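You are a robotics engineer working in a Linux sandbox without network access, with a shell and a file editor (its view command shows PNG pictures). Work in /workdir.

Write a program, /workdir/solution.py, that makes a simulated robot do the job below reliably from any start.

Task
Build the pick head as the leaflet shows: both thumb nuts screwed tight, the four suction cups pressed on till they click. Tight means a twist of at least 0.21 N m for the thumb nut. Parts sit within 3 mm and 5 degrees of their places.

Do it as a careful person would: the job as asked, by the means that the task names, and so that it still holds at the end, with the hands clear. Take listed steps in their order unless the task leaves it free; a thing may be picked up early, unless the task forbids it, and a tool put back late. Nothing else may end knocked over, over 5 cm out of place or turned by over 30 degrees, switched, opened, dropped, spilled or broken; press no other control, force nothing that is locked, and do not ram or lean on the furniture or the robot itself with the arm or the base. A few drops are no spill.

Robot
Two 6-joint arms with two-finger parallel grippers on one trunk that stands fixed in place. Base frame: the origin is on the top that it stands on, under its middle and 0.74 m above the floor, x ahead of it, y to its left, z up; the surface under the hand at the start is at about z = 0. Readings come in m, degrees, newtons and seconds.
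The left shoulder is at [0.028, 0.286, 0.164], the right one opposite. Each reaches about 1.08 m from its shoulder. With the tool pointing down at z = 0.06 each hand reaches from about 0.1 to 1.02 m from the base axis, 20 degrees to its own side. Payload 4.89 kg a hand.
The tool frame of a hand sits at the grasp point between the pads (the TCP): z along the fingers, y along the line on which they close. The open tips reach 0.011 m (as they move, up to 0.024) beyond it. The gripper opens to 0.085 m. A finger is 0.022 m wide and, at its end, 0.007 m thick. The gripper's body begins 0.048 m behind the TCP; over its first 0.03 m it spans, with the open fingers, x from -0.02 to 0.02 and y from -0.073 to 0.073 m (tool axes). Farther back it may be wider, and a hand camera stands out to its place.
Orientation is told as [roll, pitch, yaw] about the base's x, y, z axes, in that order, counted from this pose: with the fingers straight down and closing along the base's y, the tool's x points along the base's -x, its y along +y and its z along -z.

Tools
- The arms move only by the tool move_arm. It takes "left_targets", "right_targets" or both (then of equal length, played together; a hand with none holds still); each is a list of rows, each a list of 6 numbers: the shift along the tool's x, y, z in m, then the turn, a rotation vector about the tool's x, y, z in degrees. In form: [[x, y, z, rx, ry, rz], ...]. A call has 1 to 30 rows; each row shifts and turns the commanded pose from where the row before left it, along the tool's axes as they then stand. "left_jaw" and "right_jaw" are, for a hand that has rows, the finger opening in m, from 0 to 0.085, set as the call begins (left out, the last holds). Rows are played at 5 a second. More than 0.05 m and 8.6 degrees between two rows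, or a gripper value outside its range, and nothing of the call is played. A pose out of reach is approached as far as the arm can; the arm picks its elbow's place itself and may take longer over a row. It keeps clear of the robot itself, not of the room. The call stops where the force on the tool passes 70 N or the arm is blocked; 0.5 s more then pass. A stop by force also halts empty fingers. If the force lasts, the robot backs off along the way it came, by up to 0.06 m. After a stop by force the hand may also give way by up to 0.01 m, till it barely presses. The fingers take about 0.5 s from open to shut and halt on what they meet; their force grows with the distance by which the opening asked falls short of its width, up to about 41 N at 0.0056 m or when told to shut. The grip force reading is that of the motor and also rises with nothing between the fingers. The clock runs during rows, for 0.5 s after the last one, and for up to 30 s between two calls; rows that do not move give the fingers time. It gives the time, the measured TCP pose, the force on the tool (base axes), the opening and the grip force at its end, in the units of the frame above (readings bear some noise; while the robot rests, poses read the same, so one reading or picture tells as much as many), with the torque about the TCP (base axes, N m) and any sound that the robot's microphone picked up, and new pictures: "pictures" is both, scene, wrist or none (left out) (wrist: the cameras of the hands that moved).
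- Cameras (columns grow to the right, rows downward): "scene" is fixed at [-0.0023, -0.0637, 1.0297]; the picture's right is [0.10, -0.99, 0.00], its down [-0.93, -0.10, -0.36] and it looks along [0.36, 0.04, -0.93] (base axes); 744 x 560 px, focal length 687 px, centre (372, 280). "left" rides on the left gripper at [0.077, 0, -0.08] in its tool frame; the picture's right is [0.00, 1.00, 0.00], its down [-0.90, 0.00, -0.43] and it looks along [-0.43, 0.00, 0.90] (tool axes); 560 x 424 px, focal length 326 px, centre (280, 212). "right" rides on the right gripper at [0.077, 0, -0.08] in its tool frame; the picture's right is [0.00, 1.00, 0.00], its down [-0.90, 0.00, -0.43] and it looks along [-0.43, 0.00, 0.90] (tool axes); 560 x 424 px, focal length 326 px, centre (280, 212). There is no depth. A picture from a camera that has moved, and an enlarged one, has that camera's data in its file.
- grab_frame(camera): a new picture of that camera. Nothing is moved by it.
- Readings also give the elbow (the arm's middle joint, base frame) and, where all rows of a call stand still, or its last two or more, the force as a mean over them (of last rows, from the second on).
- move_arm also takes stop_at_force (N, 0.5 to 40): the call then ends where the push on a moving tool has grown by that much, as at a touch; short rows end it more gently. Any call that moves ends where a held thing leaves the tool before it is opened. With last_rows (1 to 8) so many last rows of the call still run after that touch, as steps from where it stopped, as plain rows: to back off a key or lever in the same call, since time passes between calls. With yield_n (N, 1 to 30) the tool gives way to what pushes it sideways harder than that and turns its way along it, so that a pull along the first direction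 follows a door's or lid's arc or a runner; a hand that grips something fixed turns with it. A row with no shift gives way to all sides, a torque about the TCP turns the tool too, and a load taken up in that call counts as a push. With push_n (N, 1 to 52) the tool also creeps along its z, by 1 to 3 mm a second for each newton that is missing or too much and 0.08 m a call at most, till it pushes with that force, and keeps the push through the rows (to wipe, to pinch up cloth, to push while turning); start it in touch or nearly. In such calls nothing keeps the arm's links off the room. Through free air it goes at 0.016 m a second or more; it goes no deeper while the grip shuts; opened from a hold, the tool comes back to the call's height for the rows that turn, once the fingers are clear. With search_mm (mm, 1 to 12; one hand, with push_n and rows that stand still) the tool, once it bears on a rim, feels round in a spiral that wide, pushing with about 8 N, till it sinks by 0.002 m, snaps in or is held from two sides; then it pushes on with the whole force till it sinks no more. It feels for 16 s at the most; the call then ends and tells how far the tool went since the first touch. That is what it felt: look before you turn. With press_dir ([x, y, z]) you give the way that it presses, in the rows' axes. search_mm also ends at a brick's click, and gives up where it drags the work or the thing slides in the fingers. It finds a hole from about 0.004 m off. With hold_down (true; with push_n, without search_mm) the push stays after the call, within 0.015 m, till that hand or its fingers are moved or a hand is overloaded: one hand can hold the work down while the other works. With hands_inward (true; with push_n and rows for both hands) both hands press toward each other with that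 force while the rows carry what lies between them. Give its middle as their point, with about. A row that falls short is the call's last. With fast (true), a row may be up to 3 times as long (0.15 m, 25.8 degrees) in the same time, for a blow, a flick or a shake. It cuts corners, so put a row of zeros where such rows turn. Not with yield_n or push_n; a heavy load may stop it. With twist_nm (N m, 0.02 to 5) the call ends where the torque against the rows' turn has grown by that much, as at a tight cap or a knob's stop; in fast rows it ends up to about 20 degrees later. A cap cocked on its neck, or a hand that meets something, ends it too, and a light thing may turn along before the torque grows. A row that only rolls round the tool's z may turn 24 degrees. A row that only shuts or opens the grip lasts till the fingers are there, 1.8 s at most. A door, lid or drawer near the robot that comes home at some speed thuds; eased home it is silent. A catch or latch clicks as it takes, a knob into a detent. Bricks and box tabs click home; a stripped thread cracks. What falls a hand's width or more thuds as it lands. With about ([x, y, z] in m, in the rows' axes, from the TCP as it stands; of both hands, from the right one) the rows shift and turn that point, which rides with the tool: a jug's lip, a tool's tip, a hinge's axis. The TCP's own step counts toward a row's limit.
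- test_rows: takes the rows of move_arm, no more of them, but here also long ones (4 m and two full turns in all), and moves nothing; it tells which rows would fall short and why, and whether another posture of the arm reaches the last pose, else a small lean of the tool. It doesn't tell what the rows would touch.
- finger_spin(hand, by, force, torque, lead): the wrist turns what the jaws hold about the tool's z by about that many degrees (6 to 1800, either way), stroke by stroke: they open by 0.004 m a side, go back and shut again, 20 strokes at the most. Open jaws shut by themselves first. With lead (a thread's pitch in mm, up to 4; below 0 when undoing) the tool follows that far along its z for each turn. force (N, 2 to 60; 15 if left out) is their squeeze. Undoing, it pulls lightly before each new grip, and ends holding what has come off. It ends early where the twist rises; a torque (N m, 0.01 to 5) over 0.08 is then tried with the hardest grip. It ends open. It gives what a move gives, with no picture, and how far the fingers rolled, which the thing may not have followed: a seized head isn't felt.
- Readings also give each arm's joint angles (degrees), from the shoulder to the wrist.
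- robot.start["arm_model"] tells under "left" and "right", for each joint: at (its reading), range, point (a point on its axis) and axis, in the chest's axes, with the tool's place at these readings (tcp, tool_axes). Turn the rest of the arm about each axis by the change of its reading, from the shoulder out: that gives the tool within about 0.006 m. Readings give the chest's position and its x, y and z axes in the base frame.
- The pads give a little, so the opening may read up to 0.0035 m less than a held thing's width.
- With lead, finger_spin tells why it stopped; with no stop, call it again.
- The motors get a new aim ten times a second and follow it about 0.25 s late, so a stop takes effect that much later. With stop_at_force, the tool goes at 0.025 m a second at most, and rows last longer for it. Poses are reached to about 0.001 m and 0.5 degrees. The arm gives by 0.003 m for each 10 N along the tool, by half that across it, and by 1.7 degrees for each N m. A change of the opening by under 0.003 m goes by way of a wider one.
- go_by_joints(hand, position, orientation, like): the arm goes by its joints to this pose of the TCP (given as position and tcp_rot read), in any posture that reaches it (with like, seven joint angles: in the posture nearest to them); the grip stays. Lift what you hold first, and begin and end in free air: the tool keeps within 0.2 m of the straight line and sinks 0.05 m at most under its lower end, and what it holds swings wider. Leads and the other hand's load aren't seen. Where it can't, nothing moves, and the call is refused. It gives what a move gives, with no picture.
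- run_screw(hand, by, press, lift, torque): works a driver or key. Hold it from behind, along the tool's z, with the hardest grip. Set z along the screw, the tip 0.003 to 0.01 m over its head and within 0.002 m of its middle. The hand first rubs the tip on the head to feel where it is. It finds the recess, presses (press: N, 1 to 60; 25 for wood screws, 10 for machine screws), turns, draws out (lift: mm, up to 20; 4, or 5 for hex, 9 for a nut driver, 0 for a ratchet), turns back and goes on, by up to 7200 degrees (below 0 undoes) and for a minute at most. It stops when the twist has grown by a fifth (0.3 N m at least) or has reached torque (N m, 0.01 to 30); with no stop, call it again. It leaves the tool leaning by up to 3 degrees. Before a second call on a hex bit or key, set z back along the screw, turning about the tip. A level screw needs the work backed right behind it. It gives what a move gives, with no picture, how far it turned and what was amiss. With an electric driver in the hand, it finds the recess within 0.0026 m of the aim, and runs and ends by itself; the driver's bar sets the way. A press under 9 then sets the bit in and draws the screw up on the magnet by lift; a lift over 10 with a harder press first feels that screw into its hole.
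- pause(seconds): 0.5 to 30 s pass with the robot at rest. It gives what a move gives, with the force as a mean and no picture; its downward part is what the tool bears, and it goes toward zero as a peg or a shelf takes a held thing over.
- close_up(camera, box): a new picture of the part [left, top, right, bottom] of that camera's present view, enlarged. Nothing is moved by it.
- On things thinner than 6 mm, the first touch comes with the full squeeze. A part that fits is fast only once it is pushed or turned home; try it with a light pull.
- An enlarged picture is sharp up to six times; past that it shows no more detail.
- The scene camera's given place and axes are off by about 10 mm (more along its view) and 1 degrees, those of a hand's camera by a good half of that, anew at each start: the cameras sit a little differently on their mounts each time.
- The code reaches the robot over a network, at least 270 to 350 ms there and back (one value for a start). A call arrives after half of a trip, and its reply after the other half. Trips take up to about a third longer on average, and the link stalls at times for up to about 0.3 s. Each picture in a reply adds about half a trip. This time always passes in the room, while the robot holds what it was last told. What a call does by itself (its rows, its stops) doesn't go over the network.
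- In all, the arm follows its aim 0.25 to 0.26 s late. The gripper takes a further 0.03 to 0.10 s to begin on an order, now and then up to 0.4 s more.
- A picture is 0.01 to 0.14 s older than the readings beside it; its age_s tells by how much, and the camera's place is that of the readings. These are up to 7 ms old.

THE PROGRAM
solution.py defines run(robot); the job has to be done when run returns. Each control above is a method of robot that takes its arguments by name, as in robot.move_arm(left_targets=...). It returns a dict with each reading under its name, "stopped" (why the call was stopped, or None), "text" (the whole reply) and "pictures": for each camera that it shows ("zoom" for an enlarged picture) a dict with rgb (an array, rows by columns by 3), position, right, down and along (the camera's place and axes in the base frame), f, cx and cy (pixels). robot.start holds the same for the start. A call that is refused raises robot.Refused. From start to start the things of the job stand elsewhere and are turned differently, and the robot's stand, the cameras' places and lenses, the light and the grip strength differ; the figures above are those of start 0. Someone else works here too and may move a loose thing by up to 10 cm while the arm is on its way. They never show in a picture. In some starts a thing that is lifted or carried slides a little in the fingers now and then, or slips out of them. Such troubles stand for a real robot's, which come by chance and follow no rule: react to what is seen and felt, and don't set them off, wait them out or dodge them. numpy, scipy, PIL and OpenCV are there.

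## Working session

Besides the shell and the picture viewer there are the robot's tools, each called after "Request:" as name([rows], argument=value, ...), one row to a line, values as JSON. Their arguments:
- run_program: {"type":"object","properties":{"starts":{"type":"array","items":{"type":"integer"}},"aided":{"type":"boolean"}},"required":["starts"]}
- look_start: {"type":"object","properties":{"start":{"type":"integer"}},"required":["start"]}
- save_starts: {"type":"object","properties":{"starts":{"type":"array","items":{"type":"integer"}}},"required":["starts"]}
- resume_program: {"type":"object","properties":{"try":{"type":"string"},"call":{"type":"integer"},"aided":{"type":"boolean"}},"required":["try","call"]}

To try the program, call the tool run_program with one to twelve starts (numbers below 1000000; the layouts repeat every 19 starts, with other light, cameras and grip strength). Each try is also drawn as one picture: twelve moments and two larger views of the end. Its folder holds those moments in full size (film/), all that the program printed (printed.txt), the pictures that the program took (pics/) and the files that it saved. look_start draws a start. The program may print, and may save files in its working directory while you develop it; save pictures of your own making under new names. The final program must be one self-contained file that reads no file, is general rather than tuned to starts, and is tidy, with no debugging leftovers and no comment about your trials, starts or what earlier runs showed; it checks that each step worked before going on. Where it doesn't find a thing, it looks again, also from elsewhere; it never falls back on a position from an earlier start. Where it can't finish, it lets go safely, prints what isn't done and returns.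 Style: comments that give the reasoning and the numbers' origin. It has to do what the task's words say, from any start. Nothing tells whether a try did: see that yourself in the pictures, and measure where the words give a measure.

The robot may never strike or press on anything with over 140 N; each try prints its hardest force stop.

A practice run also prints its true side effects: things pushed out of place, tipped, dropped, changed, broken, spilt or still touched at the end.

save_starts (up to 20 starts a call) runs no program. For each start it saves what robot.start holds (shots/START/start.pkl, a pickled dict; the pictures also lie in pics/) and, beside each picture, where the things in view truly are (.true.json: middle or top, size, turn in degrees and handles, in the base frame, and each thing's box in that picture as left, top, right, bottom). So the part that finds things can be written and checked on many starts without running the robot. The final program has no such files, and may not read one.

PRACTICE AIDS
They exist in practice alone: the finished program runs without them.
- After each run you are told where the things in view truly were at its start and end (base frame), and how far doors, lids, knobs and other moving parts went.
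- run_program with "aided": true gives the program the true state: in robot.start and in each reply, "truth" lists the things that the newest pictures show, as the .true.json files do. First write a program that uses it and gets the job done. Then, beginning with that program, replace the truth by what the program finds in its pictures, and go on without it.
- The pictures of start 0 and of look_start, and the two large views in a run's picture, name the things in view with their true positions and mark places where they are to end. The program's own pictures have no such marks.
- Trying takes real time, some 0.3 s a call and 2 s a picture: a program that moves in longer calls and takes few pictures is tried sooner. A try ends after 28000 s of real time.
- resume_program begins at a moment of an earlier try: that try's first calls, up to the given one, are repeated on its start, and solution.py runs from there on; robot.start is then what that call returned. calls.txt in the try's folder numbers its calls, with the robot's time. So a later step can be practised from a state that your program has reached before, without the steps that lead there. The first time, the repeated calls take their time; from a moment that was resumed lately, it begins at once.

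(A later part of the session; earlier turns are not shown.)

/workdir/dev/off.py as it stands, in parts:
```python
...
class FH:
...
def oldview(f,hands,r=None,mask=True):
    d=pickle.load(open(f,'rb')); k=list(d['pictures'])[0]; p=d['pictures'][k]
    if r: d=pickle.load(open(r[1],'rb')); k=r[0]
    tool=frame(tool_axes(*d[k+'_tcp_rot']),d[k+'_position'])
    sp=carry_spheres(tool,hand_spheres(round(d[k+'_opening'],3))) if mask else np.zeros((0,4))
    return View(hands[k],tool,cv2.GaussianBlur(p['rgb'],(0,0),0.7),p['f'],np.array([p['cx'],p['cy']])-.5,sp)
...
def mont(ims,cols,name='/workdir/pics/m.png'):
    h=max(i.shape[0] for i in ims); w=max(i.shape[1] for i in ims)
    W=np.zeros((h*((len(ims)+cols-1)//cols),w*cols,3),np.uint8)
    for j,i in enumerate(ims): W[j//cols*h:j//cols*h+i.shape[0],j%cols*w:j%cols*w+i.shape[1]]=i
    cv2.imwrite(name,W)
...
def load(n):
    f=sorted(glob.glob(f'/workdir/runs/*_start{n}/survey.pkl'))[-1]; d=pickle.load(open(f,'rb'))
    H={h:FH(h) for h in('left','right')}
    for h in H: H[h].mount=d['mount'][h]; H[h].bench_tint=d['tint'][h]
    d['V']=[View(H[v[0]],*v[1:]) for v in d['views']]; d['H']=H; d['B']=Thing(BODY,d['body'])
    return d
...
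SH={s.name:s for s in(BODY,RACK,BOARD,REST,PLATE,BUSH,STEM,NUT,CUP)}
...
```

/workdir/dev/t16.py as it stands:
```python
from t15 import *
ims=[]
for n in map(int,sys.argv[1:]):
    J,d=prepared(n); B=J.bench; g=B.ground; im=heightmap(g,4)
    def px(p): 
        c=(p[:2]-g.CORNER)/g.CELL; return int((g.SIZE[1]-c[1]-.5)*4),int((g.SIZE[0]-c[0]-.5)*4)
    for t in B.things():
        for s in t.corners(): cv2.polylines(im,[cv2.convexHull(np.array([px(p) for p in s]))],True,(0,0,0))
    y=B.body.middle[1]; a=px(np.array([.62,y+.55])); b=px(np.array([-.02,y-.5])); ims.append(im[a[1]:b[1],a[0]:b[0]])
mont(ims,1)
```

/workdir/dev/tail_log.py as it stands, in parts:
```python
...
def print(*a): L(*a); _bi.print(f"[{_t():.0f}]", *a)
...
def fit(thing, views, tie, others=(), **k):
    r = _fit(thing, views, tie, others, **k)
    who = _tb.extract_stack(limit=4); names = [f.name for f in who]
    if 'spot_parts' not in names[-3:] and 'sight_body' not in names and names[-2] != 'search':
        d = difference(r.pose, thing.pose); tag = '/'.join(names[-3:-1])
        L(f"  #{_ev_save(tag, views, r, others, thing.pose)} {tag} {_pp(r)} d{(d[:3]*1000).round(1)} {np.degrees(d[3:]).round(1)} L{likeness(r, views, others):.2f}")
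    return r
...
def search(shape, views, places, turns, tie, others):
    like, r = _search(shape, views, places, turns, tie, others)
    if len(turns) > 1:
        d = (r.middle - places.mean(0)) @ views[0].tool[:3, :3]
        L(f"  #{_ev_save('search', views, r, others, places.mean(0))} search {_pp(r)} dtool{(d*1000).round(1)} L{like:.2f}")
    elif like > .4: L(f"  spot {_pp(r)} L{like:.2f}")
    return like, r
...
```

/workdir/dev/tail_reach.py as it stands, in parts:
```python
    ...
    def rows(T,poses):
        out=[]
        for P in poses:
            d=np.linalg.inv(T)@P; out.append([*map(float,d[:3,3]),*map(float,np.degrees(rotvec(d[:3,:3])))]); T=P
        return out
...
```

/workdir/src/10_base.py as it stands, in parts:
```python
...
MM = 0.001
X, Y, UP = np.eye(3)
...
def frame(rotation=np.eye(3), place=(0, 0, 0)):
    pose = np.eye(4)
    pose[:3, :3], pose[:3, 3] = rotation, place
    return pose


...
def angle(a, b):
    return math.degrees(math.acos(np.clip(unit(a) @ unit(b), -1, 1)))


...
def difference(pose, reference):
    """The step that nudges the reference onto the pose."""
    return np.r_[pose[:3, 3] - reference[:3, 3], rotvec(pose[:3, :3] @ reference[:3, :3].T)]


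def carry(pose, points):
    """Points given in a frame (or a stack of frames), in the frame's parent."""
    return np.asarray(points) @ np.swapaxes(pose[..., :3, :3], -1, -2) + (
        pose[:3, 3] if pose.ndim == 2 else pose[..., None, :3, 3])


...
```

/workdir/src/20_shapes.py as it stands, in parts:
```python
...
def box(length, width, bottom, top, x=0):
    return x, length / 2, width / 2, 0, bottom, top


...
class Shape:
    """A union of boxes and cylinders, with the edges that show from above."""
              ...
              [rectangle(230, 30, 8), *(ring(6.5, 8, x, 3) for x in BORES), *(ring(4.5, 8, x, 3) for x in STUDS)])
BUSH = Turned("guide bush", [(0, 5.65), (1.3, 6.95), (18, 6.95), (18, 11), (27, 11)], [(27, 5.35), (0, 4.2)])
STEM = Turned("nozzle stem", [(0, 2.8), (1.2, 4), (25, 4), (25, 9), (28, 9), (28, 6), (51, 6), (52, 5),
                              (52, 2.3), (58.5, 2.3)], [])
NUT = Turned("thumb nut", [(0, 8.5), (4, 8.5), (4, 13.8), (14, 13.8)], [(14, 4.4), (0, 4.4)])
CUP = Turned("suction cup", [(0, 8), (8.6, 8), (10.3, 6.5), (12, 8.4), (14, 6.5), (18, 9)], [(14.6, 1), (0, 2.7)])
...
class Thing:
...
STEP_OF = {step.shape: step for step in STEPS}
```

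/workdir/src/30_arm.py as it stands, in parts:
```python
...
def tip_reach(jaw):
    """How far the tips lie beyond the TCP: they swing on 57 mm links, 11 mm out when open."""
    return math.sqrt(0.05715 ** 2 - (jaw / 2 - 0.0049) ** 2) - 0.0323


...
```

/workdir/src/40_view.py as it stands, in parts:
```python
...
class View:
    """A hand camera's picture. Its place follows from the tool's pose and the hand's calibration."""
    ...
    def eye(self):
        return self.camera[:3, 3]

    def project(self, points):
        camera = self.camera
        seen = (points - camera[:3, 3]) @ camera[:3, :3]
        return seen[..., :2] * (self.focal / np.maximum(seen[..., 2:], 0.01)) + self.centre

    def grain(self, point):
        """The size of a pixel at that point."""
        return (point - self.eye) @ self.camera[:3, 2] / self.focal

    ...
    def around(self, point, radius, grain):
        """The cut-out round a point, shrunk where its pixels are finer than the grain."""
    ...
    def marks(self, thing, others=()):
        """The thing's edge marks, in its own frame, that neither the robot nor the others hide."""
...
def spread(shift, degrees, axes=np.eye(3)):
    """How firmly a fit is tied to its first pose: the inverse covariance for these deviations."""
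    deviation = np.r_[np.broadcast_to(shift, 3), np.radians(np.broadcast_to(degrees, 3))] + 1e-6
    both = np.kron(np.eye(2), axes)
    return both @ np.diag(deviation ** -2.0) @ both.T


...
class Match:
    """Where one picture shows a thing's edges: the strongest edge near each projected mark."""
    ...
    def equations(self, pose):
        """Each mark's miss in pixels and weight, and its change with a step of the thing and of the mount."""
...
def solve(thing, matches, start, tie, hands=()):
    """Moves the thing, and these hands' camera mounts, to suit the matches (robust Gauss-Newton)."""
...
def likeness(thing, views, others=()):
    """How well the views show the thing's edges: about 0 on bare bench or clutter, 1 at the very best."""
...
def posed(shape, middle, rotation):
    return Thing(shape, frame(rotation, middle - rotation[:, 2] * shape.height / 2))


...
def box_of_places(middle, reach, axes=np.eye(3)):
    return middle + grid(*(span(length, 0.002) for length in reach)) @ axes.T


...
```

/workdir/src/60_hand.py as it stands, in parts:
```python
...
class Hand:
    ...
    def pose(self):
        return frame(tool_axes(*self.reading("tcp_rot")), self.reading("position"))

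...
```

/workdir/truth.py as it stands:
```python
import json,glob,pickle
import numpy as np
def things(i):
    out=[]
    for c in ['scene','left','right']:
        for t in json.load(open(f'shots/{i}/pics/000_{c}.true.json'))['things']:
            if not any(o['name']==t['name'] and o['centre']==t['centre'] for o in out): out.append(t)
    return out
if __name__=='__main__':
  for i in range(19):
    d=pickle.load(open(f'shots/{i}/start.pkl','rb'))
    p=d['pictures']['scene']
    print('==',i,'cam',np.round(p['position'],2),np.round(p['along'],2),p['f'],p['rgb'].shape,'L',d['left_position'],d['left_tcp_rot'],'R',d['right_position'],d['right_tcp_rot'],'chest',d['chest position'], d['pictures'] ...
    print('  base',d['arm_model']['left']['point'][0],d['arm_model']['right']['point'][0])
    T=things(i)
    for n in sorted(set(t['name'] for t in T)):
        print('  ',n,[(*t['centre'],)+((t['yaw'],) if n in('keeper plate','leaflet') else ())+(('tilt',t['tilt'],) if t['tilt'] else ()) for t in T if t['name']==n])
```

```bash
cd /workdir/dev; cat >> off.py <<'E'
def events(run):
    out={}
    with open(f'/workdir/runs/{run}/events.pkl','rb') as f:
        while True:
            try: e=pickle.load(f)
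            except Exception: break
            out[e['n']]=e
    return out
def unpack(e):
    vs=[]
    for name,mount,tint,tool,png,focal,centre,robot in e['views']:
        h=FH(name); h.mount=mount; h.bench_tint=tint; vs.append(View(h,tool,cv2.imdecode(png,1),focal,centre,robot.astype(float)))
    return vs,Thing(SH[e['thing'][0]],e['thing'][1]),[Thing(SH[a],b) for a,b in e['others']]
def overlay(v,t,others=(),size=400,zoom=1.25,marks=True):
    c=v.project(t.middle); r=zoom*t.shape.radius/v.grain(t.middle); k=size/(2*r)
    A=np.array([[k,0,size/2-k*c[0]],[0,k,size/2-k*c[1]]]); im=cv2.warpAffine(v.rgb[...,::-1],A,(size,size),flags=cv2.INTER_CUBIC)
    if marks:
        for u in v.project(carry(t.pose,v.marks(t,others)[:,0])): cv2.circle(im,tuple(np.round((A@[*u,1])*16).astype(int)),16,(0,255,0),-1,cv2.LINE_AA,4)
    return im
E
cat > ev.py <<'E'
from off import *
ims=[]; size=int(sys.argv[1]); cols=int(sys.argv[2])
for a in sys.argv[3:]:
    if '_' in a: E=events(a); continue
    e=E[int(a.rstrip('r'))]; vs,t,o=unpack(e)
    for v in vs:
        im=overlay(v,t,o,size,marks=a[-1]!='r'); cv2.putText(im,a,(4,16),0,.55,(0,255,255),1); ims.append(im)
mont(ims,cols)
E
OMP_NUM_THREADS=1 python3 ev.py 420 3 011_start1 5 17 20 28r 33r 38r 26 31 42
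```

```text
(no output)
```

View /workdir/pics/m.png

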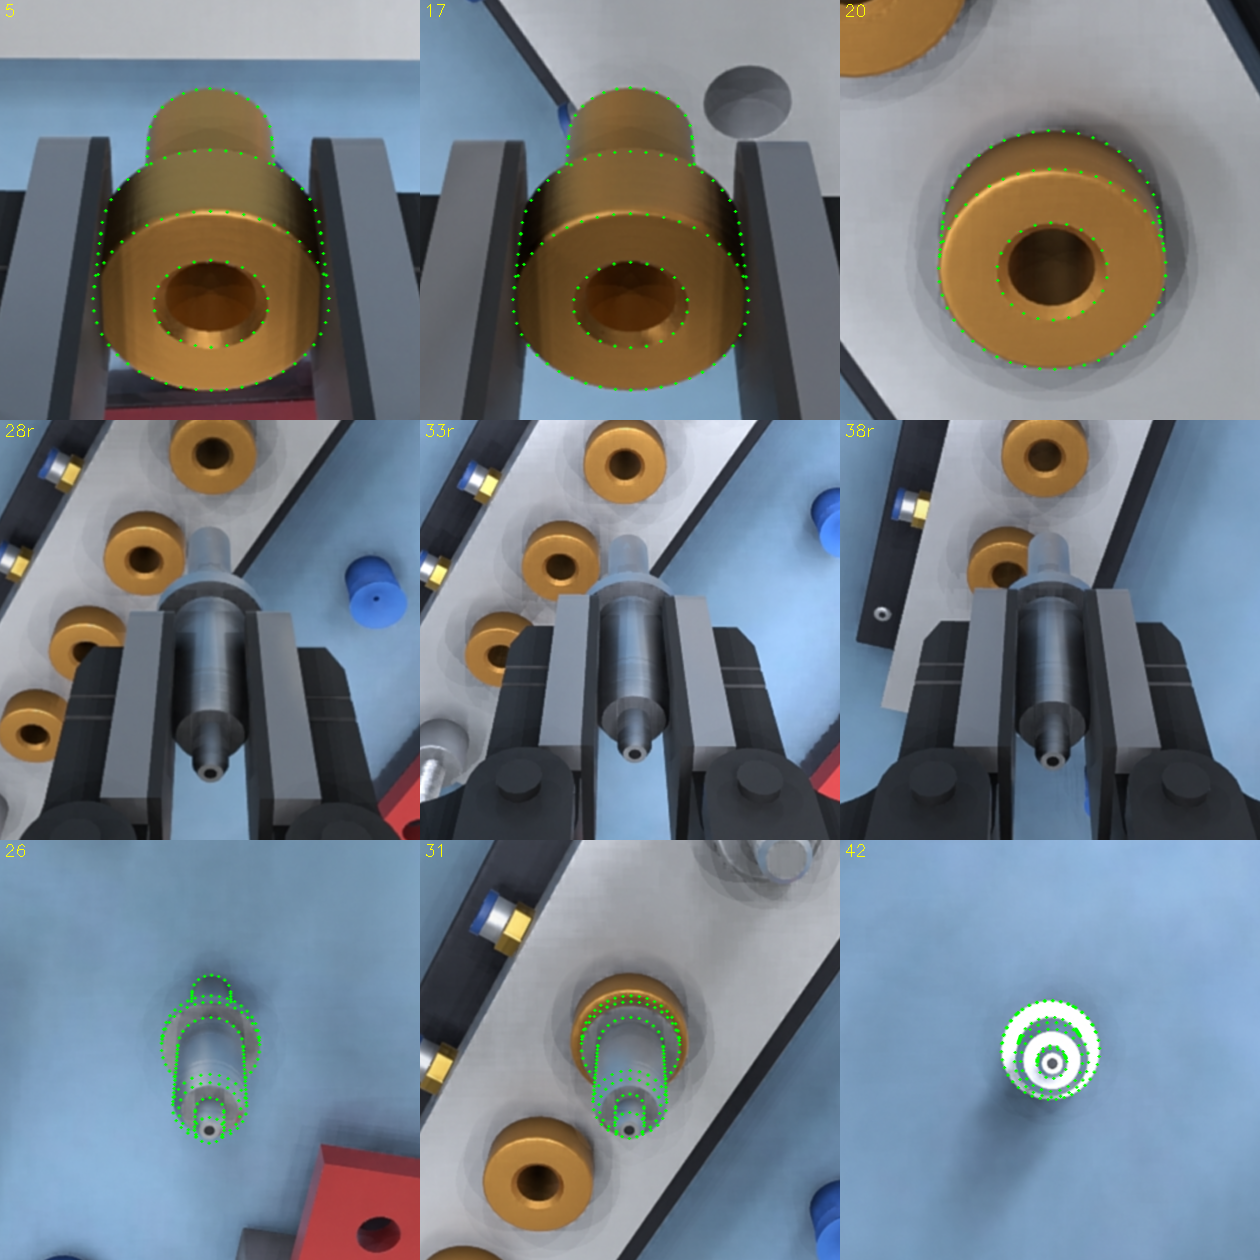

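```bash
cd /workdir; ls runs/004_start0/*.png | head -40; python3 - <<'E'
import cv2,numpy as np,glob
fs=[f for f in sorted(glob.glob('/workdir/runs/004_start0/*_side_zoom.png'))]; print(fs,[cv2.imread(f).shape for f in fs])
E
cat dev/t7.py dev/t4.py | head -60
```

```text
runs/004_start0/bush_hand_zoom.png
runs/004_start0/bush_low_zoom.png
runs/004_start0/bush_side_zoom.png
runs/004_start0/cup_hand_zoom.png
runs/004_start0/cup_low_zoom.png
runs/004_start0/cup_side_zoom.png
runs/004_start0/film.png
runs/004_start0/nut_hand_zoom.png
runs/004_start0/nut_low_zoom.png
runs/004_start0/nut_side_zoom.png
runs/004_start0/s1_scene.png
runs/004_start0/stem_hand_zoom.png
runs/004_start0/stem_low_zoom.png
runs/004_start0/stem_side_zoom.png
['/workdir/runs/004_start0/bush_side_zoom.png', '/workdir/runs/004_start0/cup_side_zoom.png', '/workdir/runs/004_start0/nut_side_zoom.png', '/workdir/runs/004_start0/stem_side_zoom.png'] [(424, 560, 3), (424, 560, 3), (424, 560, 3), (424, 560, 3)]
from off import *
H={h:FH(h) for h in('left','right')}
V=[oldview(f'/workdir/runs/003_start0/cal{i}.pkl',H) for i in range(16)]
F=[]
for v in V:
    t=time.time(); b=find_flat(BODY,[v],(0.0,0.6,-0.5,0.3)); t1=time.time(); f=fit(b,[v],spread(0.01,(1,1,5))); F.append(f)
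    print(v.eye.round(2),pp(b),'|',pp(f),round(likeness(f,[v]),2),round(t1-t,2),round(time.time()-t1,2))
body=Thing(BODY,frame(turn(UP,90),(0.28,-0.095,0)))
M=[Match(v,f,v.marks(f),2) for v,f in zip(V,F)]
solve(body,[Match(v,f,v.marks(f),16 if 0 else 2) for v,f in zip(V,F)],body.pose,STANDING,list(H.values()))
for k in range(3):
    print(pp(body),[difference(h.mount,CAMERA)*1000 for h in H.values()])
    solve(body,[Match(v,body,v.marks(body,[body]),2) for v in V],body.pose,STANDING,list(H.values()))
print([round(likeness(body,[v],[body]),2) for v in V])
pickle.dump({h:H[h].mount for h in H},open('/workdir/dev/mount0.pkl','wb'))
mont([draw(V[i],[body],1.5,[Thing(BODY,body.pose)]) for i in(0,3,9,12)],2)
from geo import *
D='/workdir/runs/004_start0/'
S={'bush':('right',[0.33,0.08,0.33-0.046],[6.9,18,11,27,1.2,4.2],lambda p:([(0,p[0]-p[4]),(p[4],p[0]),(p[1],p[0]),(p[1]+.01,p[2]),(p[3],p[2])],[(0,p[5])]),{3:27}),
'cup':('left',[0.33,-0.08,0.33-0.024],[8,9,12,8.5,18,9,2.6],lambda p:([(0,p[0]),(p[1],p[0]),(p[1]+1.5,6.5),(p[2],p[3]),(p[2]+2,6.5),(p[4],p[5])],[(0,p[6])]),{4:18}),
'stem':('right',[0.33,0.08,0.33-0.055],[3.9,25,28,9,6,52,2.3,57,58.5],lambda p:([(0,p[0]-1),(1.2,p[0]),(p[1],p[0]),(p[1]+.01,p[3]),(p[2],p[3]),(p[2]+.01,p[4]),(p[5]-1,p[4]),(p[5],p[4]-1),(p[5]+.01,p[6]),(p[7],p[6]),(p[8],p[6]-.7)],[]),{8:58.5}),
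}
c=np.load('cal0.npy')
for n,(h,O,p,f,fix) in S.items():
  for tag in('side','low'):
    v=load(D+n+'_'+tag+'.pkl',h,'cam'); m=c[8:16] if h=='right' else c[16:24]; C=cam(v,m); st={}
    def model(x,v):
        pr,ri=f(x[5:]*1000); P,T,vis=rev(np.array(pr)/1000,np.array(ri).reshape(-1,2)/1000,x[:3],[x[3],x[4],1],C,keep=st.get('k')); st['k']=vis; return P,T
    x=np.r_[O,0,0,np.array(p)/1000]; x0=x.copy()
    best=None
    for dz in(-.003,-.0015,0,.0015):
      for dx in(-.002,0,.002):
        y=x0.copy(); y[2]+=dz; y[0]+=dx; st.clear(); P,T=model(y,v); uv=proj(v,P,m); t=proj(v,P+1e-4*T,m)-uv; t/=np.linalg.norm(t,axis=1,keepdims=True)
        q,ok=edges(v,uv,np.stack([t[:,1],-t[:,0]],1),5)
        if best is None or ok.sum()>best[0]: best=(ok.sum(),y)
    x=best[1]
    for r in(12,8,6,4,3):
        st.clear(); x=fit([v],model,lambda x,v:m,x,[r],prior=lambda x:np.r_[(x[:3]-x0[:3])/1e-3,x[3:5]/3e-3,(x[5:]-x0[5:])/(2e-5 if r>7 else 3e-4),[(x[5+k]-w/1000)/1e-6 for k,w in fix.items()]],verbose=r==3)
    print(n,x*1000); draw(v,model(x,v)[0],m,f'/workdir/pics/f_{n}{tag}.png',1)
```

```bash
cd /workdir; python3 - <<'E'
import cv2,numpy as np
D='/workdir/runs/004_start0/'
ims=[]
for n in('bush','stem','nut','cup'):
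    for t in('side','low','hand'):
        im=cv2.imread(D+f'{n}_{t}_zoom.png'); ims.append(cv2.resize(im[:,90:470],None,fx=1,fy=1))
W=np.vstack([np.hstack([ims[3*i+j] for i in range(4)]) for j in range(3)]); cv2.imwrite('/workdir/pics/m.png',W)
E
```

```text
(no output)
```

View /workdir/pics/m.png

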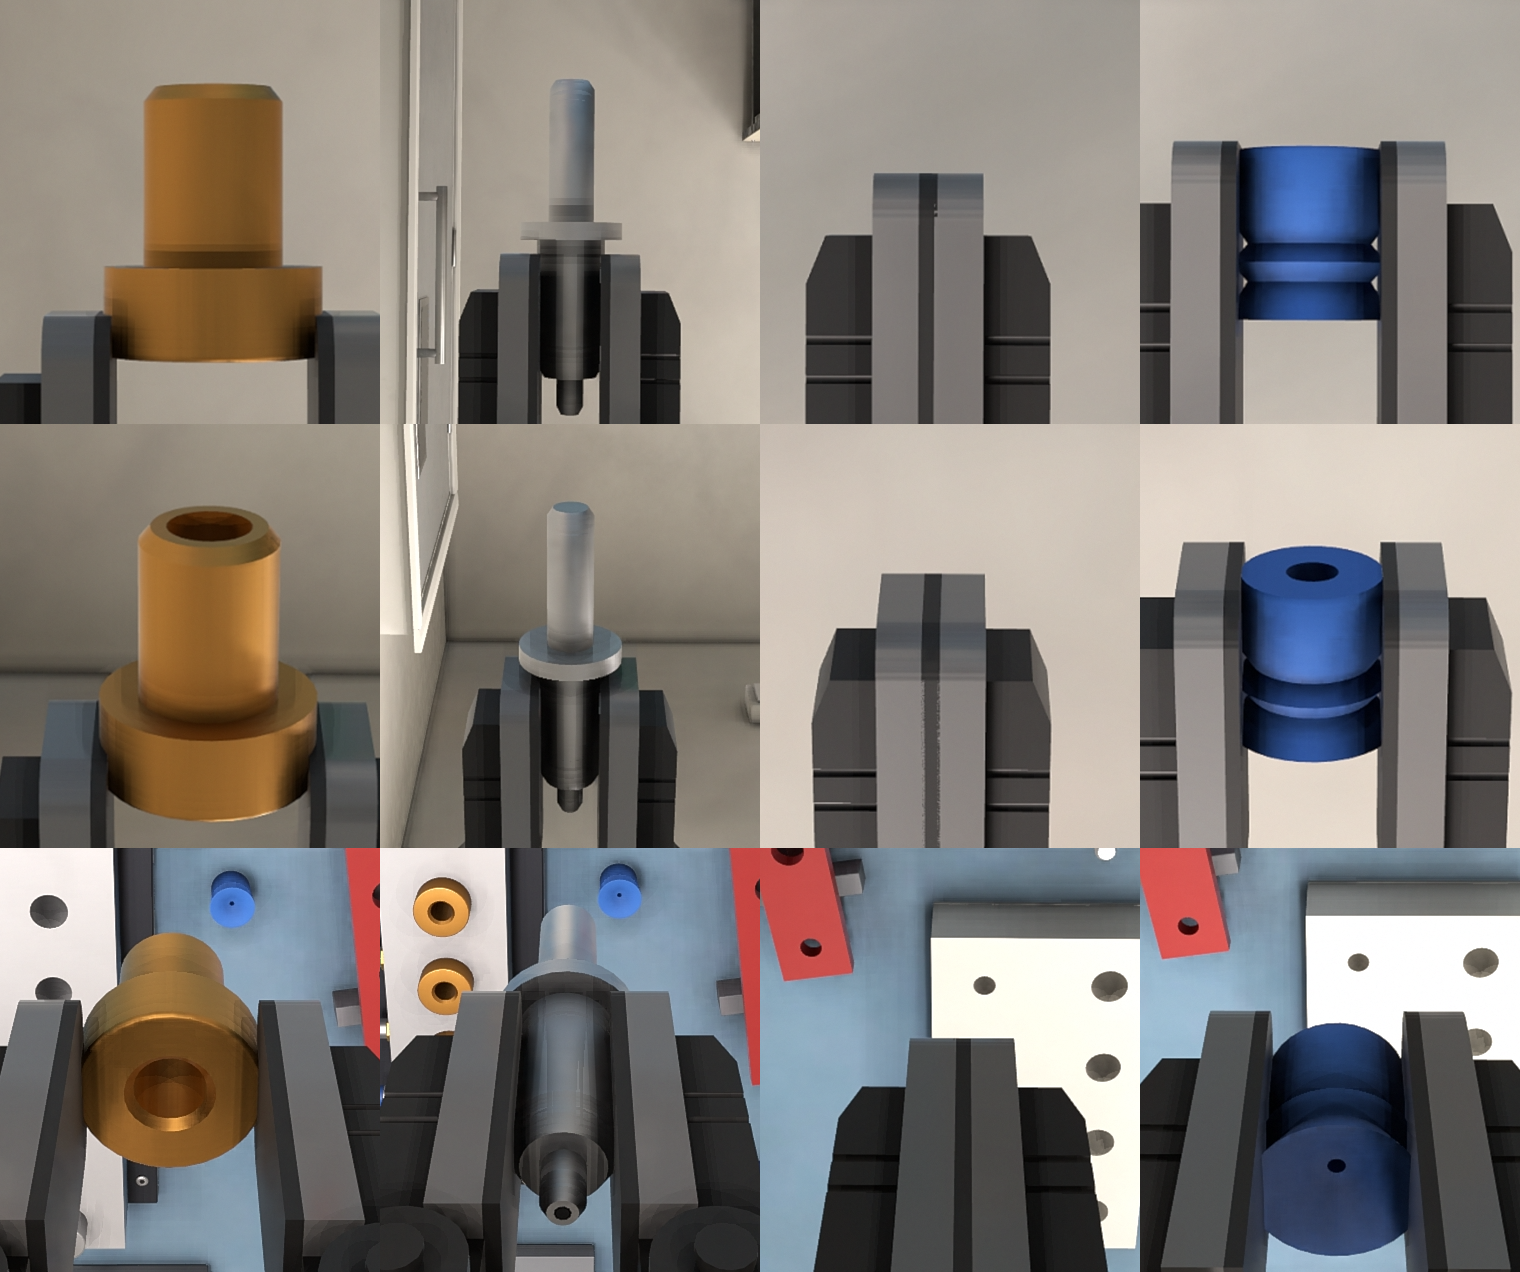

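```bash
cd /workdir; python3 - <<'E'
def sub(f,a,b):
    s=open(f).read(); assert s.count(a)==1,(f,a,s.count(a)); open(f,'w').write(s.replace(a,b))
f='src/20_shapes.py'
sub(f,'(18, 11), (27, 11)], [(27, 5.35), (0, 4.2)])','(18, 11), (26.7, 11), (27, 10.7)], [(27, 5.35), (26, 4.2), (0, 4.2)])')
sub(f,'''(28, 6), (51, 6), (52, 5),
                              (52, 2.3), (58.5, 2.3)], [])''','''(28, 6), (51.5, 6), (52, 5.5),
                              (52, 2.3), (57.3, 2.3), (58.5, 1.6)], [(58.5, 0.9)])''')
E
cd dev; cat > rings.py <<'E'
"""estimate per-ring corrections of a turned shape"""
from off import *
from collections import defaultdict
name=sys.argv[1]; shape={'bush':BUSH,'stem':STEM,'nut':NUT,'cup':CUP}[name]
data=[]
PAD=Shape('pad',[box(22,14,-50,0)])
def pads(tool,half,tip): return [Thing(PAD,tool@frame(place=(0,s*(half+.0063),tip))) for s in(-1,1)]
for run in sys.argv[2:]:
    for e in events(run).values():
        if e['thing'][0]!=shape.name: continue
        vs,t,o=unpack(e); tag=e['tag']
        if tag=='pick/confirm' and vs[0].focal>500 and angle(t.axis,UP)<.1: data.append(('stand',vs,t,o,spread((.002,.002,.00015),(.05,.05,1))))
        elif tag.endswith('check_seat'):
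            t.pose=frame(np.eye(3),np.r_[t.pose[:2,3],STEP_OF[shape].home]); data.append(('seat',vs,t,o,spread((.002,.002,.00015),(.3,.3,1))))
        elif tag=='search' and len(vs)==1:
            T=vs[0].tool; w=STEP_OF[shape].width
            t=posed(shape,e['start'],np.eye(3)); data.append(('hand',vs,t,pads(T,w/2,tip_reach(w)),spread((.0006,.0003,.0006),(1,1,1),T[:3,:3])))
M=pickle.load(open('mount0.pkl','rb')); H={h:FH(h) for h in M}
for h in H: H[h].mount=M[h]
if name!='nut':
  for tag in('side','low'):
    h='left' if name=='cup' else 'right'; D=f'/workdir/runs/004_start0/{name}_{tag}'
    v=oldview(D+'.pkl',H,(h,D+'_r.pkl'),False); O=np.array({'bush':[0.33,0.08,0.284],'cup':[0.33,-0.08,0.306],'stem':[0.33,0.08,0.275]}[name])
    _,t=search(shape,[v],box_of_places(O+UP*shape.height/2,(.004,0,.006)),[np.eye(3)],spread((.004,.0003,.004),1),[])
    for k in range(4): data.append((tag,[v],Thing(shape,t.pose),[],spread((.003,.0005,.003),1)))
keys={}; rows=[]
for i,(tag,vs,t,o,tie) in enumerate(data):
    t0=t.pose; f=fit(t,vs,tie*30,o,grains=(.5,.25,.25))
    if likeness(f,vs,o)<.4: continue
    v=vs[0].around(f.middle,1.3*shape.radius,.12*MM); mk=v.marks(f,o); m=Match(v,f,mk,3); miss,w,J,_=m.equations(f.pose)
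    g=v.grain(f.middle)*1000; p=mk[:,0]*1000; r=np.hypot(p[:,0],p[:,1]); isring=abs(mk[:,1,2]-mk[:,0,2])<1e-7
    out=(np.c_[p[:,:2]/r[:,None],0*r])@f.pose[:3,:3].T; Jr=(J[:,:3]*out).sum(1)*MM*g; Jz=J[:,:3]@f.axis*MM*g
    ks=[(round(float(z),1),round(float(q),2)) if ir else ('side',float(shape.profile[np.searchsorted(shape.profile[:,0],z)-1,0])) for z,q,ir in zip(p[:,2],r,isring)]
    rows.append((tag,miss*g,w,J*g,Jr,Jz,[keys.setdefault(k,len(keys)) for k in ks],tie,difference(t0,f.pose)))
K=len(keys); x=np.zeros(2*K); poses=[np.zeros(6) for _ in rows]; s=.12
for it in range(8):
    N=np.diag(np.r_[np.full(K,1/.5**2),[1/.02**2 if k[0] in(0.0,'side') else 1/.5**2 for k in keys]]); b=np.zeros(2*K); keep=[]
    for (tag,miss,w,J,Jr,Jz,k,tie,d),q in zip(rows,poses):
        A=np.zeros((len(k),2*K)); A[np.arange(len(k)),k]=Jr; A[np.arange(len(k)),np.array(k)+K]=Jz
        res=miss-A@x-J@q; W=w/(1+(res/s)**2)/s**2/8
        P=np.linalg.inv(J.T*W@J+tie); C=A.T*W@J; u=J.T@(W*miss)+tie@d
        N+=A.T*W@A-C@P@C.T; b+=A.T@(W*miss)-C@P@u; keep.append((P,C,u))
    x=np.linalg.solve(N,b); poses=[P@(u-C.T@x) for P,C,u in keep]
sd=np.sqrt(np.diag(np.linalg.inv(N)))
from collections import Counter; print(Counter(r[0] for r in rows))
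for k,i in sorted(keys.items(),key=lambda a:str(a[0])):
    ww=np.concatenate([r[2][np.array(r[6])==i] for r in rows]); print(k,f'dr {x[i]:+.2f}({sd[i]:.2f}) dz {x[K+i]:+.2f}({sd[K+i]:.2f}) n {len(ww)} w {ww.mean():.2f}')
E
OMP_NUM_THREADS=1 python3 rings.py bush 011_start1 011_start10; OMP_NUM_THREADS=1 python3 rings.py stem 011_start1 011_start10;  OMP_NUM_THREADS=1 python3 rings.py cup
```

```text
Counter({'hand': 15, 'stand': 8, 'seat': 8, 'side': 4, 'low': 4})
('side', 0.0) dr -0.04(0.12) dz +0.00(0.02) n 18 w 0.93
('side', 1.3) dr +0.02(0.02) dz +0.00(0.02) n 318 w 0.88
('side', 18.0) dr -0.06(0.03) dz +0.00(0.02) n 288 w 0.78
('side', 26.7) dr -0.04(0.09) dz -0.00(0.02) n 42 w 0.79
(0.0, 4.2) dr -0.02(0.07) dz -0.00(0.02) n 72 w 0.96
(0.0, 5.65) dr +0.12(0.06) dz +0.00(0.02) n 153 w 0.87
(1.3, 6.95) dr -0.01(0.03) dz +0.20(0.06) n 473 w 0.79
(18.0, 11.0) dr -0.05(0.02) dz -0.01(0.05) n 941 w 0.83
(18.0, 6.95) dr -0.10(0.15) dz +0.06(0.06) n 120 w 0.61
(26.7, 11.0) dr -0.17(0.02) dz +0.13(0.05) n 1506 w 0.83
(27.0, 10.7) dr +0.02(0.01) dz -0.03(0.05) n 1522 w 0.89
(27.0, 5.35) dr -0.10(0.02) dz +0.04(0.06) n 682 w 0.85
Counter({'stand': 4, 'hand': 4, 'seat': 4, 'side': 4, 'low': 4})
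('side', 0.0) dr +0.00(0.14) dz -0.00(0.02) n 16 w 0.86
('side', 1.2) dr -0.03(0.02) dz -0.00(0.02) n 328 w 0.79
('side', 25.0) dr -0.03(0.05) dz +0.00(0.02) n 66 w 0.87
('side', 28.0) dr -0.04(0.02) dz -0.00(0.02) n 512 w 0.59
('side', 51.5) dr -0.01(0.28) dz -0.00(0.02) n 16 w 0.19
('side', 52.0) dr +0.05(0.03) dz +0.00(0.02) n 144 w 0.86
('side', 57.3) dr -0.07(0.10) dz -0.00(0.02) n 22 w 0.97
(0.0, 2.8) dr +0.12(0.08) dz +0.00(0.02) n 76 w 0.84
(1.2, 4.0) dr -0.11(0.07) dz +0.13(0.12) n 134 w 0.59
(25.0, 4.0) dr -0.02(0.19) dz -0.02(0.23) n 36 w 0.41
(25.0, 9.0) dr -0.08(0.03) dz -0.08(0.06) n 408 w 0.81
(28.0, 6.0) dr -0.06(0.04) dz -0.08(0.08) n 191 w 0.86
(28.0, 9.0) dr -0.03(0.02) dz -0.04(0.06) n 478 w 0.93
(51.5, 6.0) dr -0.16(0.05) dz +0.01(0.10) n 369 w 0.55
(52.0, 2.3) dr +0.06(0.05) dz -0.00(0.19) n 84 w 0.74
(52.0, 5.5) dr +0.04(0.05) dz -0.37(0.09) n 335 w 0.58
(57.3, 2.3) dr +0.03(0.04) dz -0.13(0.12) n 191 w 0.75
(58.5, 0.9) dr -0.09(0.03) dz -0.01(0.11) n 144 w 0.99
(58.5, 1.6) dr -0.00(0.03) dz -0.08(0.10) n 192 w 0.90
Counter({'low': 4})
('side', 0.0) dr -0.42(0.09) dz -0.00(0.02) n 48 w 0.48
('side', 12.0) dr -0.03(0.17) dz -0.00(0.02) n 16 w 0.80
('side', 14.0) dr +0.03(0.16) dz -0.00(0.02) n 16 w 0.66
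('side', 8.6) dr -0.17(0.18) dz -0.00(0.02) n 16 w 0.58
(0.0, 2.7) dr +0.03(0.09) dz +0.00(0.02) n 48 w 0.98
(0.0, 8.0) dr -0.36(0.09) dz +0.00(0.02) n 136 w 0.67
(10.3, 6.5) dr -0.07(0.25) dz -0.28(0.16) n 44 w 0.97
(12.0, 8.4) dr -0.17(0.12) dz -0.05(0.09) n 92 w 0.70
(14.0, 6.5) dr +0.00(0.25) dz -0.08(0.17) n 44 w 0.97
(18.0, 9.0) dr +0.11(0.12) dz -0.26(0.10) n 100 w 0.67
(8.6, 8.0) dr -0.31(0.13) dz +0.22(0.12) n 76 w 0.59
```

```bash
cd /workdir; grep -v "spot " runs/011_start10/log.txt | cut -c1-330 | sed -n '5,200p' | awk '/22[0-9]\.|2[3-9][0-9]\.|3[0-9][0-9]\.[0-9] c/' | head -70; grep -A12 "\[ 36[0-9]\|\[ 37[0-9]\|\[ 38[0-9]" runs/011_start1/log.txt | cut -c1-200 | head -24
```

```text
[ 185.2 c66] insert right [279.  59.  64.] lean0 jaw34 f0
[ 187.8 c69]   #6 search bush [281.8  60.  102.5] t0.3 dtool[-1.7  0.1  1.9] L0.79
[ 187.8 c69]   #7 track_body/confirm body [279.7   5.3  35.5] t0.0 d[-0.2  0.2 -0. ] [-0.  0. -0.] L0.93
[ 190.5 c71]     move_arm r {'stop_at_force': 6} at [278.1  59.4  65.2] op22.0 F[2.8, -0.9, 0.2] T-0.02
[ 196.1 c75]   #8 track_body/confirm body [279.5   5.5  35.5] t0.0 d[-0.1  0.2 -0. ] [-0.   0.   0.1] L0.91
[ 196.1 c76]   #9 insert/check_seat bush [280.4  59.3  29.8] t0.8 d[ 0.5 -0.  -1.7] [ 0.1  0.8 -0. ] L0.93
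[ 209.7 c83] insert right [280.  23.  63.] lean0 jaw34 f0
[ 212.1 c86]   #13 search bush [279.3  21.6 101.2] t0.1 dtool[-1.4  0.1  2.3] L0.80
[ 212.1 c86]   #14 track_body/confirm body [280.    4.8  35.5] t0.0 d[ 0.4 -0.7 -0. ] [ 0. -0.  0.] L0.96
[ 214.6 c88]     move_arm r {'stop_at_force': 6} at [280.3  24.2  71.9] op21.2 F[0.0, -0.3, -1.0] T-0.03 stopped in row 4 (right hand): the force on the tool changed by as much as was asked; the commanded pose now lies on the row's line, as far along as the tool got
[ 216.2 c89]     move_arm r {'push_n': 12, 'search_mm': 3} at [280.4  21.9  60.2] op20.7 F[0.8, 0.5, 1.3] T-0.03 the right tool went since the first touch: [0.0003, -0.002, 0.0001] stopped in row 3 (right hand): it sank and bears again, or is held from two sides; the commanded pose is now the measured one
[ 227.2 c93]   #15 track_body/confirm body [280.2   5.1  35.5] t0.0 d[ 0.2  0.3 -0. ] [ 0. -0.  0.] L0.92
[ 227.2 c94]   #16 insert/check_seat bush [280.2  22.4  29.3] t0.7 d[ 0.2 -0.3 -2.2] [ 0.6  0.4 -0. ] L0.92
[ 227.2 c94] setback: the guide bush doesn't look seated
[ 227.2 c94] recover
[ 229.5 c95] review [280.  24.  26.]
[ 239.3 c101]   #17 track_body/confirm body [279.9   5.3  35.5] t0.0 d[-0.3  0.2 -0. ] [ 0.  0. -0.] L0.91
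[ 239.3 c101]   #18 review/confirm bush [279.6  23.3  29.3] t0.7 d[-0.6  0.8  0. ] [-0.   0.  -1.4] L0.87
[ 239.3 c101] spot_parts
[ 239.3 c101] pick bush [369.1 214.2  13.5] t0.0 right [369. 214.  37.] lean0 jaw34 f0
[ 247.8 c104]   #19 pick/confirm bush [369.  214.   13.5] t0.0 d[-0.1 -0.2 -0. ] [ -0.    0.  -34.6] L0.89
[ 250.5 c106]     move_arm r {'stop_at_force': 6} at [368.4 213.9  38.6] op34.2 F[-0.3, -0.2, 0.4] T0.02
[ 254.7 c107]     move_arm r {'right_jaw': 0.0} at [368.4 213.9  38.7] op21.0 F[-0.5, -0.2, 0.2] T0.02
[ 257.1 c108] insert right [280.  23.  65.] lean0 jaw34 f0
[ 259.4 c111]   #20 search bush [279.6  26.2 102.3] t1.0 dtool[-2.   0.1  2.9] L0.85
[ 259.4 c111]   #21 track_body/confirm body [279.9   4.9  35.5] t0.0 d[ 0.1 -0.4  0. ] [-0.  0. -0.] L0.91
[ 262.1 c113]     move_arm r {'stop_at_force': 6} at [282.1  20.9  83.5] op21.0 F[-0.2, -0.7, 0.7] T0.01 stopped in row 2 (right hand): the force on the tool changed by as much as was asked; the commanded pose now lies on the row's line, as far along as the tool got
[ 263.2 c114]     move_arm r {'push_n': 12, 'search_mm': 3} at [284.8  20.6  82.9] op20.9 F[0.7, 0.8, 6.3] T-0.02 the right tool went since the first touch: [0.0025, -0.0004, -0.0002]
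[ 280.7 c114] setback: the guide bush didn't go in
[ 280.7 c114] recover
[ 281.9 c115] insert right [281.  21.  68.] lean1 jaw34 f0
[ 283.4 c118]   #22 search bush [279.8  23.6 105.5] t2.2 dtool[ 0.3  0.  -0.9] L0.84
[ 283.4 c118]   #23 track_body/confirm body [280.1   5.2  35.5] t0.0 d[0.1 0.3 0. ] [-0.  0. -0.] L0.91
[ 286.1 c120]     move_arm r {'stop_at_force': 6} at [281.8  19.9  81.8] op20.9 F[-0.1, 0.5, 0.2] T-0.01 stopped in row 2 (right hand): the force on the tool changed by as much as was asked; the commanded pose now lies on the row's line, as far along as the tool got
[ 287.3 c121]     move_arm r {'push_n': 12, 'search_mm': 3} at [281.6  16.9  81.6] op20.9 F[1.6, 0.3, 7.3] T0.02 the right tool went since the first touch: [-0.0001, -0.0029, -0.0001]
[ 304.7 c121] setback: the guide bush didn't go in
[ 304.7 c121] recover
[ 305.9 c122] insert right [282.  20.  67.] lean3 jaw34 f0
[ 307.5 c125]   #24 search bush [280.7  22.1 106.6] t1.2 dtool[ 0.2  0.  -1.6] L0.88
[ 307.5 c125]   #25 track_body/confirm body [280.3   5.1  35.5] t0.0 d[ 0.2 -0.1  0. ] [-0.  0.  0.] L0.90
[ 310.0 c127]     move_arm r {'stop_at_force': 6} at [281.4  20.4  80.8] op20.9 F[-0.6, -0.3, -0.7] T0.01 stopped in row 2 (right hand): the force on the tool changed by as much as was asked; the commanded pose now lies on the row's line, as far along as the tool got
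[ 311.2 c128]     move_arm r {'push_n': 12, 'search_mm': 3} at [282.3  17.6  81. ] op20.9 F[0.8, -1.6, 8.4] T0.0 the right tool went since the first touch: [0.0007, -0.0029, -0.0001]
[ 328.4 c128] setback: the guide bush didn't go in
[ 328.4 c128] recover
[ 329.6 c129] set_down
[ 331.4 c132]   #26 search bush [200.7  40.1  79.4] t1.0 dtool[ 0.1 -0.  -0.7] L0.87
[ 331.4 c132]   #27 track_body/confirm body [279.8   4.9  35.5] t0.0 d[-0.5 -0.2 -0. ] [-0. -0.  0.] L0.91
[ 331.4 c133]     move_arm r {'stop_at_force': 6} at [202.8  37.5  40. ] op20.9 F[-0.5, 0.0, -0.4] T-0.03
[ 339.2 c135] examine [200.  40.  15.]
[ 345.3 c141]   #28 search bush [201.3  39.   12.9] t0.3 dtool[ 2.5 -0.  10.9] L0.87
[ 345.3 c141] pick bush [201.3  39.   12.9] t0.3 right [201.  39.  36.] lean0 jaw34 f0
[ 348.8 c144]   #29 pick/confirm bush [201.6  39.2  12.9] t0.3 d[0.4 0.2 0. ] [ 0.  -0.  -7.7] L0.88
[ 348.8 c144]   #30 pick/confirm stem [203.1 -14.3  29.3] t0.0 d[ 0.5  0.7 -0. ] [-0.  -0.  -6.1] L0.44
[ 351.7 c146]     move_arm r {'stop_at_force': 6} at [201.2  39.   37.7] op34.2 F[-1.0, 0.3, -0.4] T0.0
[ 355.9 c147]     move_arm r {'right_jaw': 0.0} at [201.2  39.   37.9] op22.0 F[-0.7, -0.7, 0.6] T-0.02
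[ 358.3 c148] insert right [279. -49.  64.] lean0 jaw34 f0
[ 360.2 c151]   #31 search bush [277.5 -49.4 103.5] t0.9 dtool[-1.7  0.1  1.8] L0.85
[ 360.2 c151]   #32 track_body/confirm body [280.2   5.1  35.5] t0.0 d[0.4 0.2 0. ] [ 0.   0.  -0.1] L0.91
[ 362.9 c153]     move_arm r {'stop_at_force': 6} at [282.7 -48.9  73.9] op22.0 F[-0.2, -0.6, 0.0] T-0.01 stopped in row 4 (right hand): the force on the tool changed by as much as was asked; the commanded pose now lies on the row's line, as far along as the tool got
[ 364.4 c154]     move_arm r {'push_n': 12, 'search_mm': 3} at [278.9 -49.4  60.1] op22.0 F[0.4, 1.4, 2.1] T0.03 the right tool went since the first touch: [-0.0035, -0.0004, -0.0137] stopped in row 3 (right hand): it sank and bears again, or is held from two sides; the commanded pose is now the measured one
[ 374.0 c158]   #33 track_body/confirm body [280.3   5.3  35.5] t0.0 d[0.1 0.2 0. ] [ 0.   0.  -0.1] L0.87
[ 374.0 c159]   #34 insert/check_seat bush [279.5 -49.2  30.1] t1.0 d[-0.5 -0.2 -1.4] [ 0.5 -0.9 -0. ] L0.95
[ 374.0 c159] pick bush [453.  242.3  13.5] t0.0 left [453. 242.  37.] lean0 jaw34 f0
[ 389.8 c163]   #35 pick/confirm bush [452.9 242.7  13.5] t0.0 d[-0.1  0.5 -0. ] [  0.   0. -28.] L0.89
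[ 389.8 c163]   #36 pick/confirm stem [480.1 193.7  29.2] t0.0 d[-0.2  0.5 -0. ] [-0.  -0.  -4.2] L0.59
[ 392.6 c165]     move_arm l {'stop_at_force': 6} at [453.  244.3  36.6] op34.2 F[0.4, -0.5, 0.9] T0.01
[ 396.9 c166]     move_arm l {'left_jaw': 0.0} at [452.9 244.3  36.8] op21.4 F[0.8, 0.3, -0.5] T-0.01
[ 399.3 c167] insert left [281.  25.  63.] lean0 jaw34 f0
[ 402.0 c170]   #37 search bush [280.3  21.1 101.7] t1.2 dtool[-2.3  0.   2.7] L0.79
[ 402.0 c170]   #38 track_body/confirm body [280.    4.8  35.5] t0.0 d[-0.4 -0.4 -0. ] [-0.   0.   0.1] L0.89
[ 362.7 c182]     move_arm r {'stop_at_force': 6} at [201.6 368.9  59.2] op23.6 F[-0.3, -0.1, 0.2] T0.01
[ 367.0 c183]     move_arm r {'right_jaw': 0.0} at [201.6 368.8  59.2] op12.5 F[-0.7, 0.3, 0.4] T-0.05
[ 369.5 c184] insert right [289. -53.  83.] lean30 jaw24 f4
[ 374.1 c187]   #43 search stem [280.1 -49.3  98.3] t5.3 dtool[-10.2   0.4  15.3] L0.65
[ 374.1 c187]   #44 track_body/confirm body [280.4   4.8  35.5] t0.0 d[ 0.1 -0.7 -0. ] [-0. -0.  0.] L0.91
[ 376.7 c189]     move_arm r {'stop_at_force': 6} at [283.9 -51.7 102. ] op12.5 F[-0.5, -0.3, 0.4] T0.02
[ 383.1 c193]   #45 track_body/confirm body [280.2   5.2  35.5] t0.0 d[-0.3  0.4  0. ] [-0. -0.  0.] L0.94
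[ 383.1 c194]   #46 insert/check_seat stem [280.6 -48.9  47.9] t0.3 d[ 0.3  0.2 -1.4] [-0.2 -0.3 -0. ] L0.90
[ 383.1 c194] setback: there is no room to grip a keeper plate
[ 383.1 c194] recover
[ 383.1 c194] review [426. -23.  18.]
[ 399.2 c200]   #47 track_body/confirm body [280.5   5.   35.5] t0.0 d[ 0.3 -0.2  0. ] [-0.  -0.  -0.1] L0.89
[ 399.2 c200]   #48 review/confirm plate [425.9 -23.1  18. ] t0.0 d[-0.1  0.1 -0. ] [-0. -0. -0.] L0.95
[ 399.2 c200] spot_parts
[ 399.2 c200] setback: there is no room to grip a keeper plate
[ 399.2 c200] recover
[ 399.2 c200] review [426. -23.  18.]
[ 418.1 c206]   #49 track_body/confirm body [280.1   5.1  35.5] t0.0 d[-0.4  0.1  0. ] [-0. -0.  0.] L0.87
[ 418.1 c206]   #50 review/confirm plate [425.6 -23.   18. ] t0.0 d[-0.2  0.1  0. ] [-0. -0.  0.] L0.96
[ 418.1 c206] spot_parts
[ 418.1 c206] setback: there is no room to grip a keeper plate
[ 418.1 c206] recover
[ 418.1 c206] review [426. -23.  18.]
```

```bash
cd /workdir; python3 - <<'E'
from truth import *
for i in range(19):
    T=things(i); print(i,[(t['centre'],t['size'],t['yaw'],t['tilt']) for t in T if t['name']=='leaflet'],[t['centre'][:2] for t in T if t['name']=='keeper plate'],[t['centre'][:2] for t in T if t['name']=='pick head body'])
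E
cd dev; OMP_NUM_THREADS=1 python3 t16.py 1; cd ..; python3 - <<'E'
import cv2,numpy as np
a=cv2.imread('/workdir/pics/m.png'); b=cv2.imread('/workdir/shots/1/pics/000_scene.png'); b=cv2.resize(b,(int(b.shape[1]*a.shape[0]/b.shape[0]),a.shape[0])); cv2.imwrite('/workdir/pics/m.png',np.hstack([a,b]))
E
```

```text
0 [([0.616, -0.109, 0.133], [0.42, 0.193, 0.265], -94.0, 0)] [[0.409, -0.023]] []
1 [([0.583, 0.045, 0.133], [0.42, 0.193, 0.265], -92.0, 0)] [[0.426, -0.023]] []
2 [([0.611, -0.025, 0.133], [0.42, 0.193, 0.265], -92.0, 0)] [[0.378, -0.082]] []
3 [([0.59, 0.076, 0.133], [0.42, 0.193, 0.265], -96.0, 0)] [[0.389, 0.085]] []
4 [([0.554, 0.027, 0.133], [0.42, 0.193, 0.265], -89.0, 0)] [[0.369, 0.042]] [[0.23, 0.005]]
5 [] [[0.4, -0.295]] []
6 [([0.547, -0.069, 0.133], [0.42, 0.193, 0.265], -91.0, 0)] [[0.397, -0.046]] []
7 [([0.609, -0.127, 0.133], [0.42, 0.193, 0.265], -93.0, 0)] [[0.433, -0.063]] []
8 [([0.612, 0.077, 0.133], [0.42, 0.193, 0.265], -95.0, 0)] [[0.424, -0.041]] []
9 [([0.611, -0.289, 0.133], [0.42, 0.193, 0.265], -91.0, 0)] [[0.391, -0.296]] []
10 [([0.59, -0.059, 0.133], [0.42, 0.193, 0.265], -96.0, 0)] [[0.4, 0.005]] []
11 [([0.593, 0.015, 0.133], [0.42, 0.193, 0.265], -92.0, 0)] [[0.38, -0.032]] []
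12 [([0.595, -0.137, 0.133], [0.42, 0.193, 0.265], -83.0, 0)] [[0.423, 0.012]] []
13 [([0.611, -0.072, 0.133], [0.42, 0.193, 0.265], -88.0, 0)] [[0.42, -0.018]] []
14 [([0.582, 0.056, 0.133], [0.42, 0.193, 0.265], -96.0, 0)] [[0.41, -0.063]] []
15 [([0.554, -0.045, 0.133], [0.42, 0.193, 0.265], -92.0, 0)] [[0.35, 0.005]] []
16 [([0.562, 0.041, 0.133], [0.42, 0.193, 0.265], -95.0, 0)] [[0.344, -0.033]] []
17 [([0.6, 0.077, 0.133], [0.42, 0.193, 0.265], -87.0, 0)] [[0.418, 0.042]] []
18 [([0.616, -0.036, 0.133], [0.42, 0.193, 0.265], -86.0, 0)] [[0.434, -0.029]] []
```

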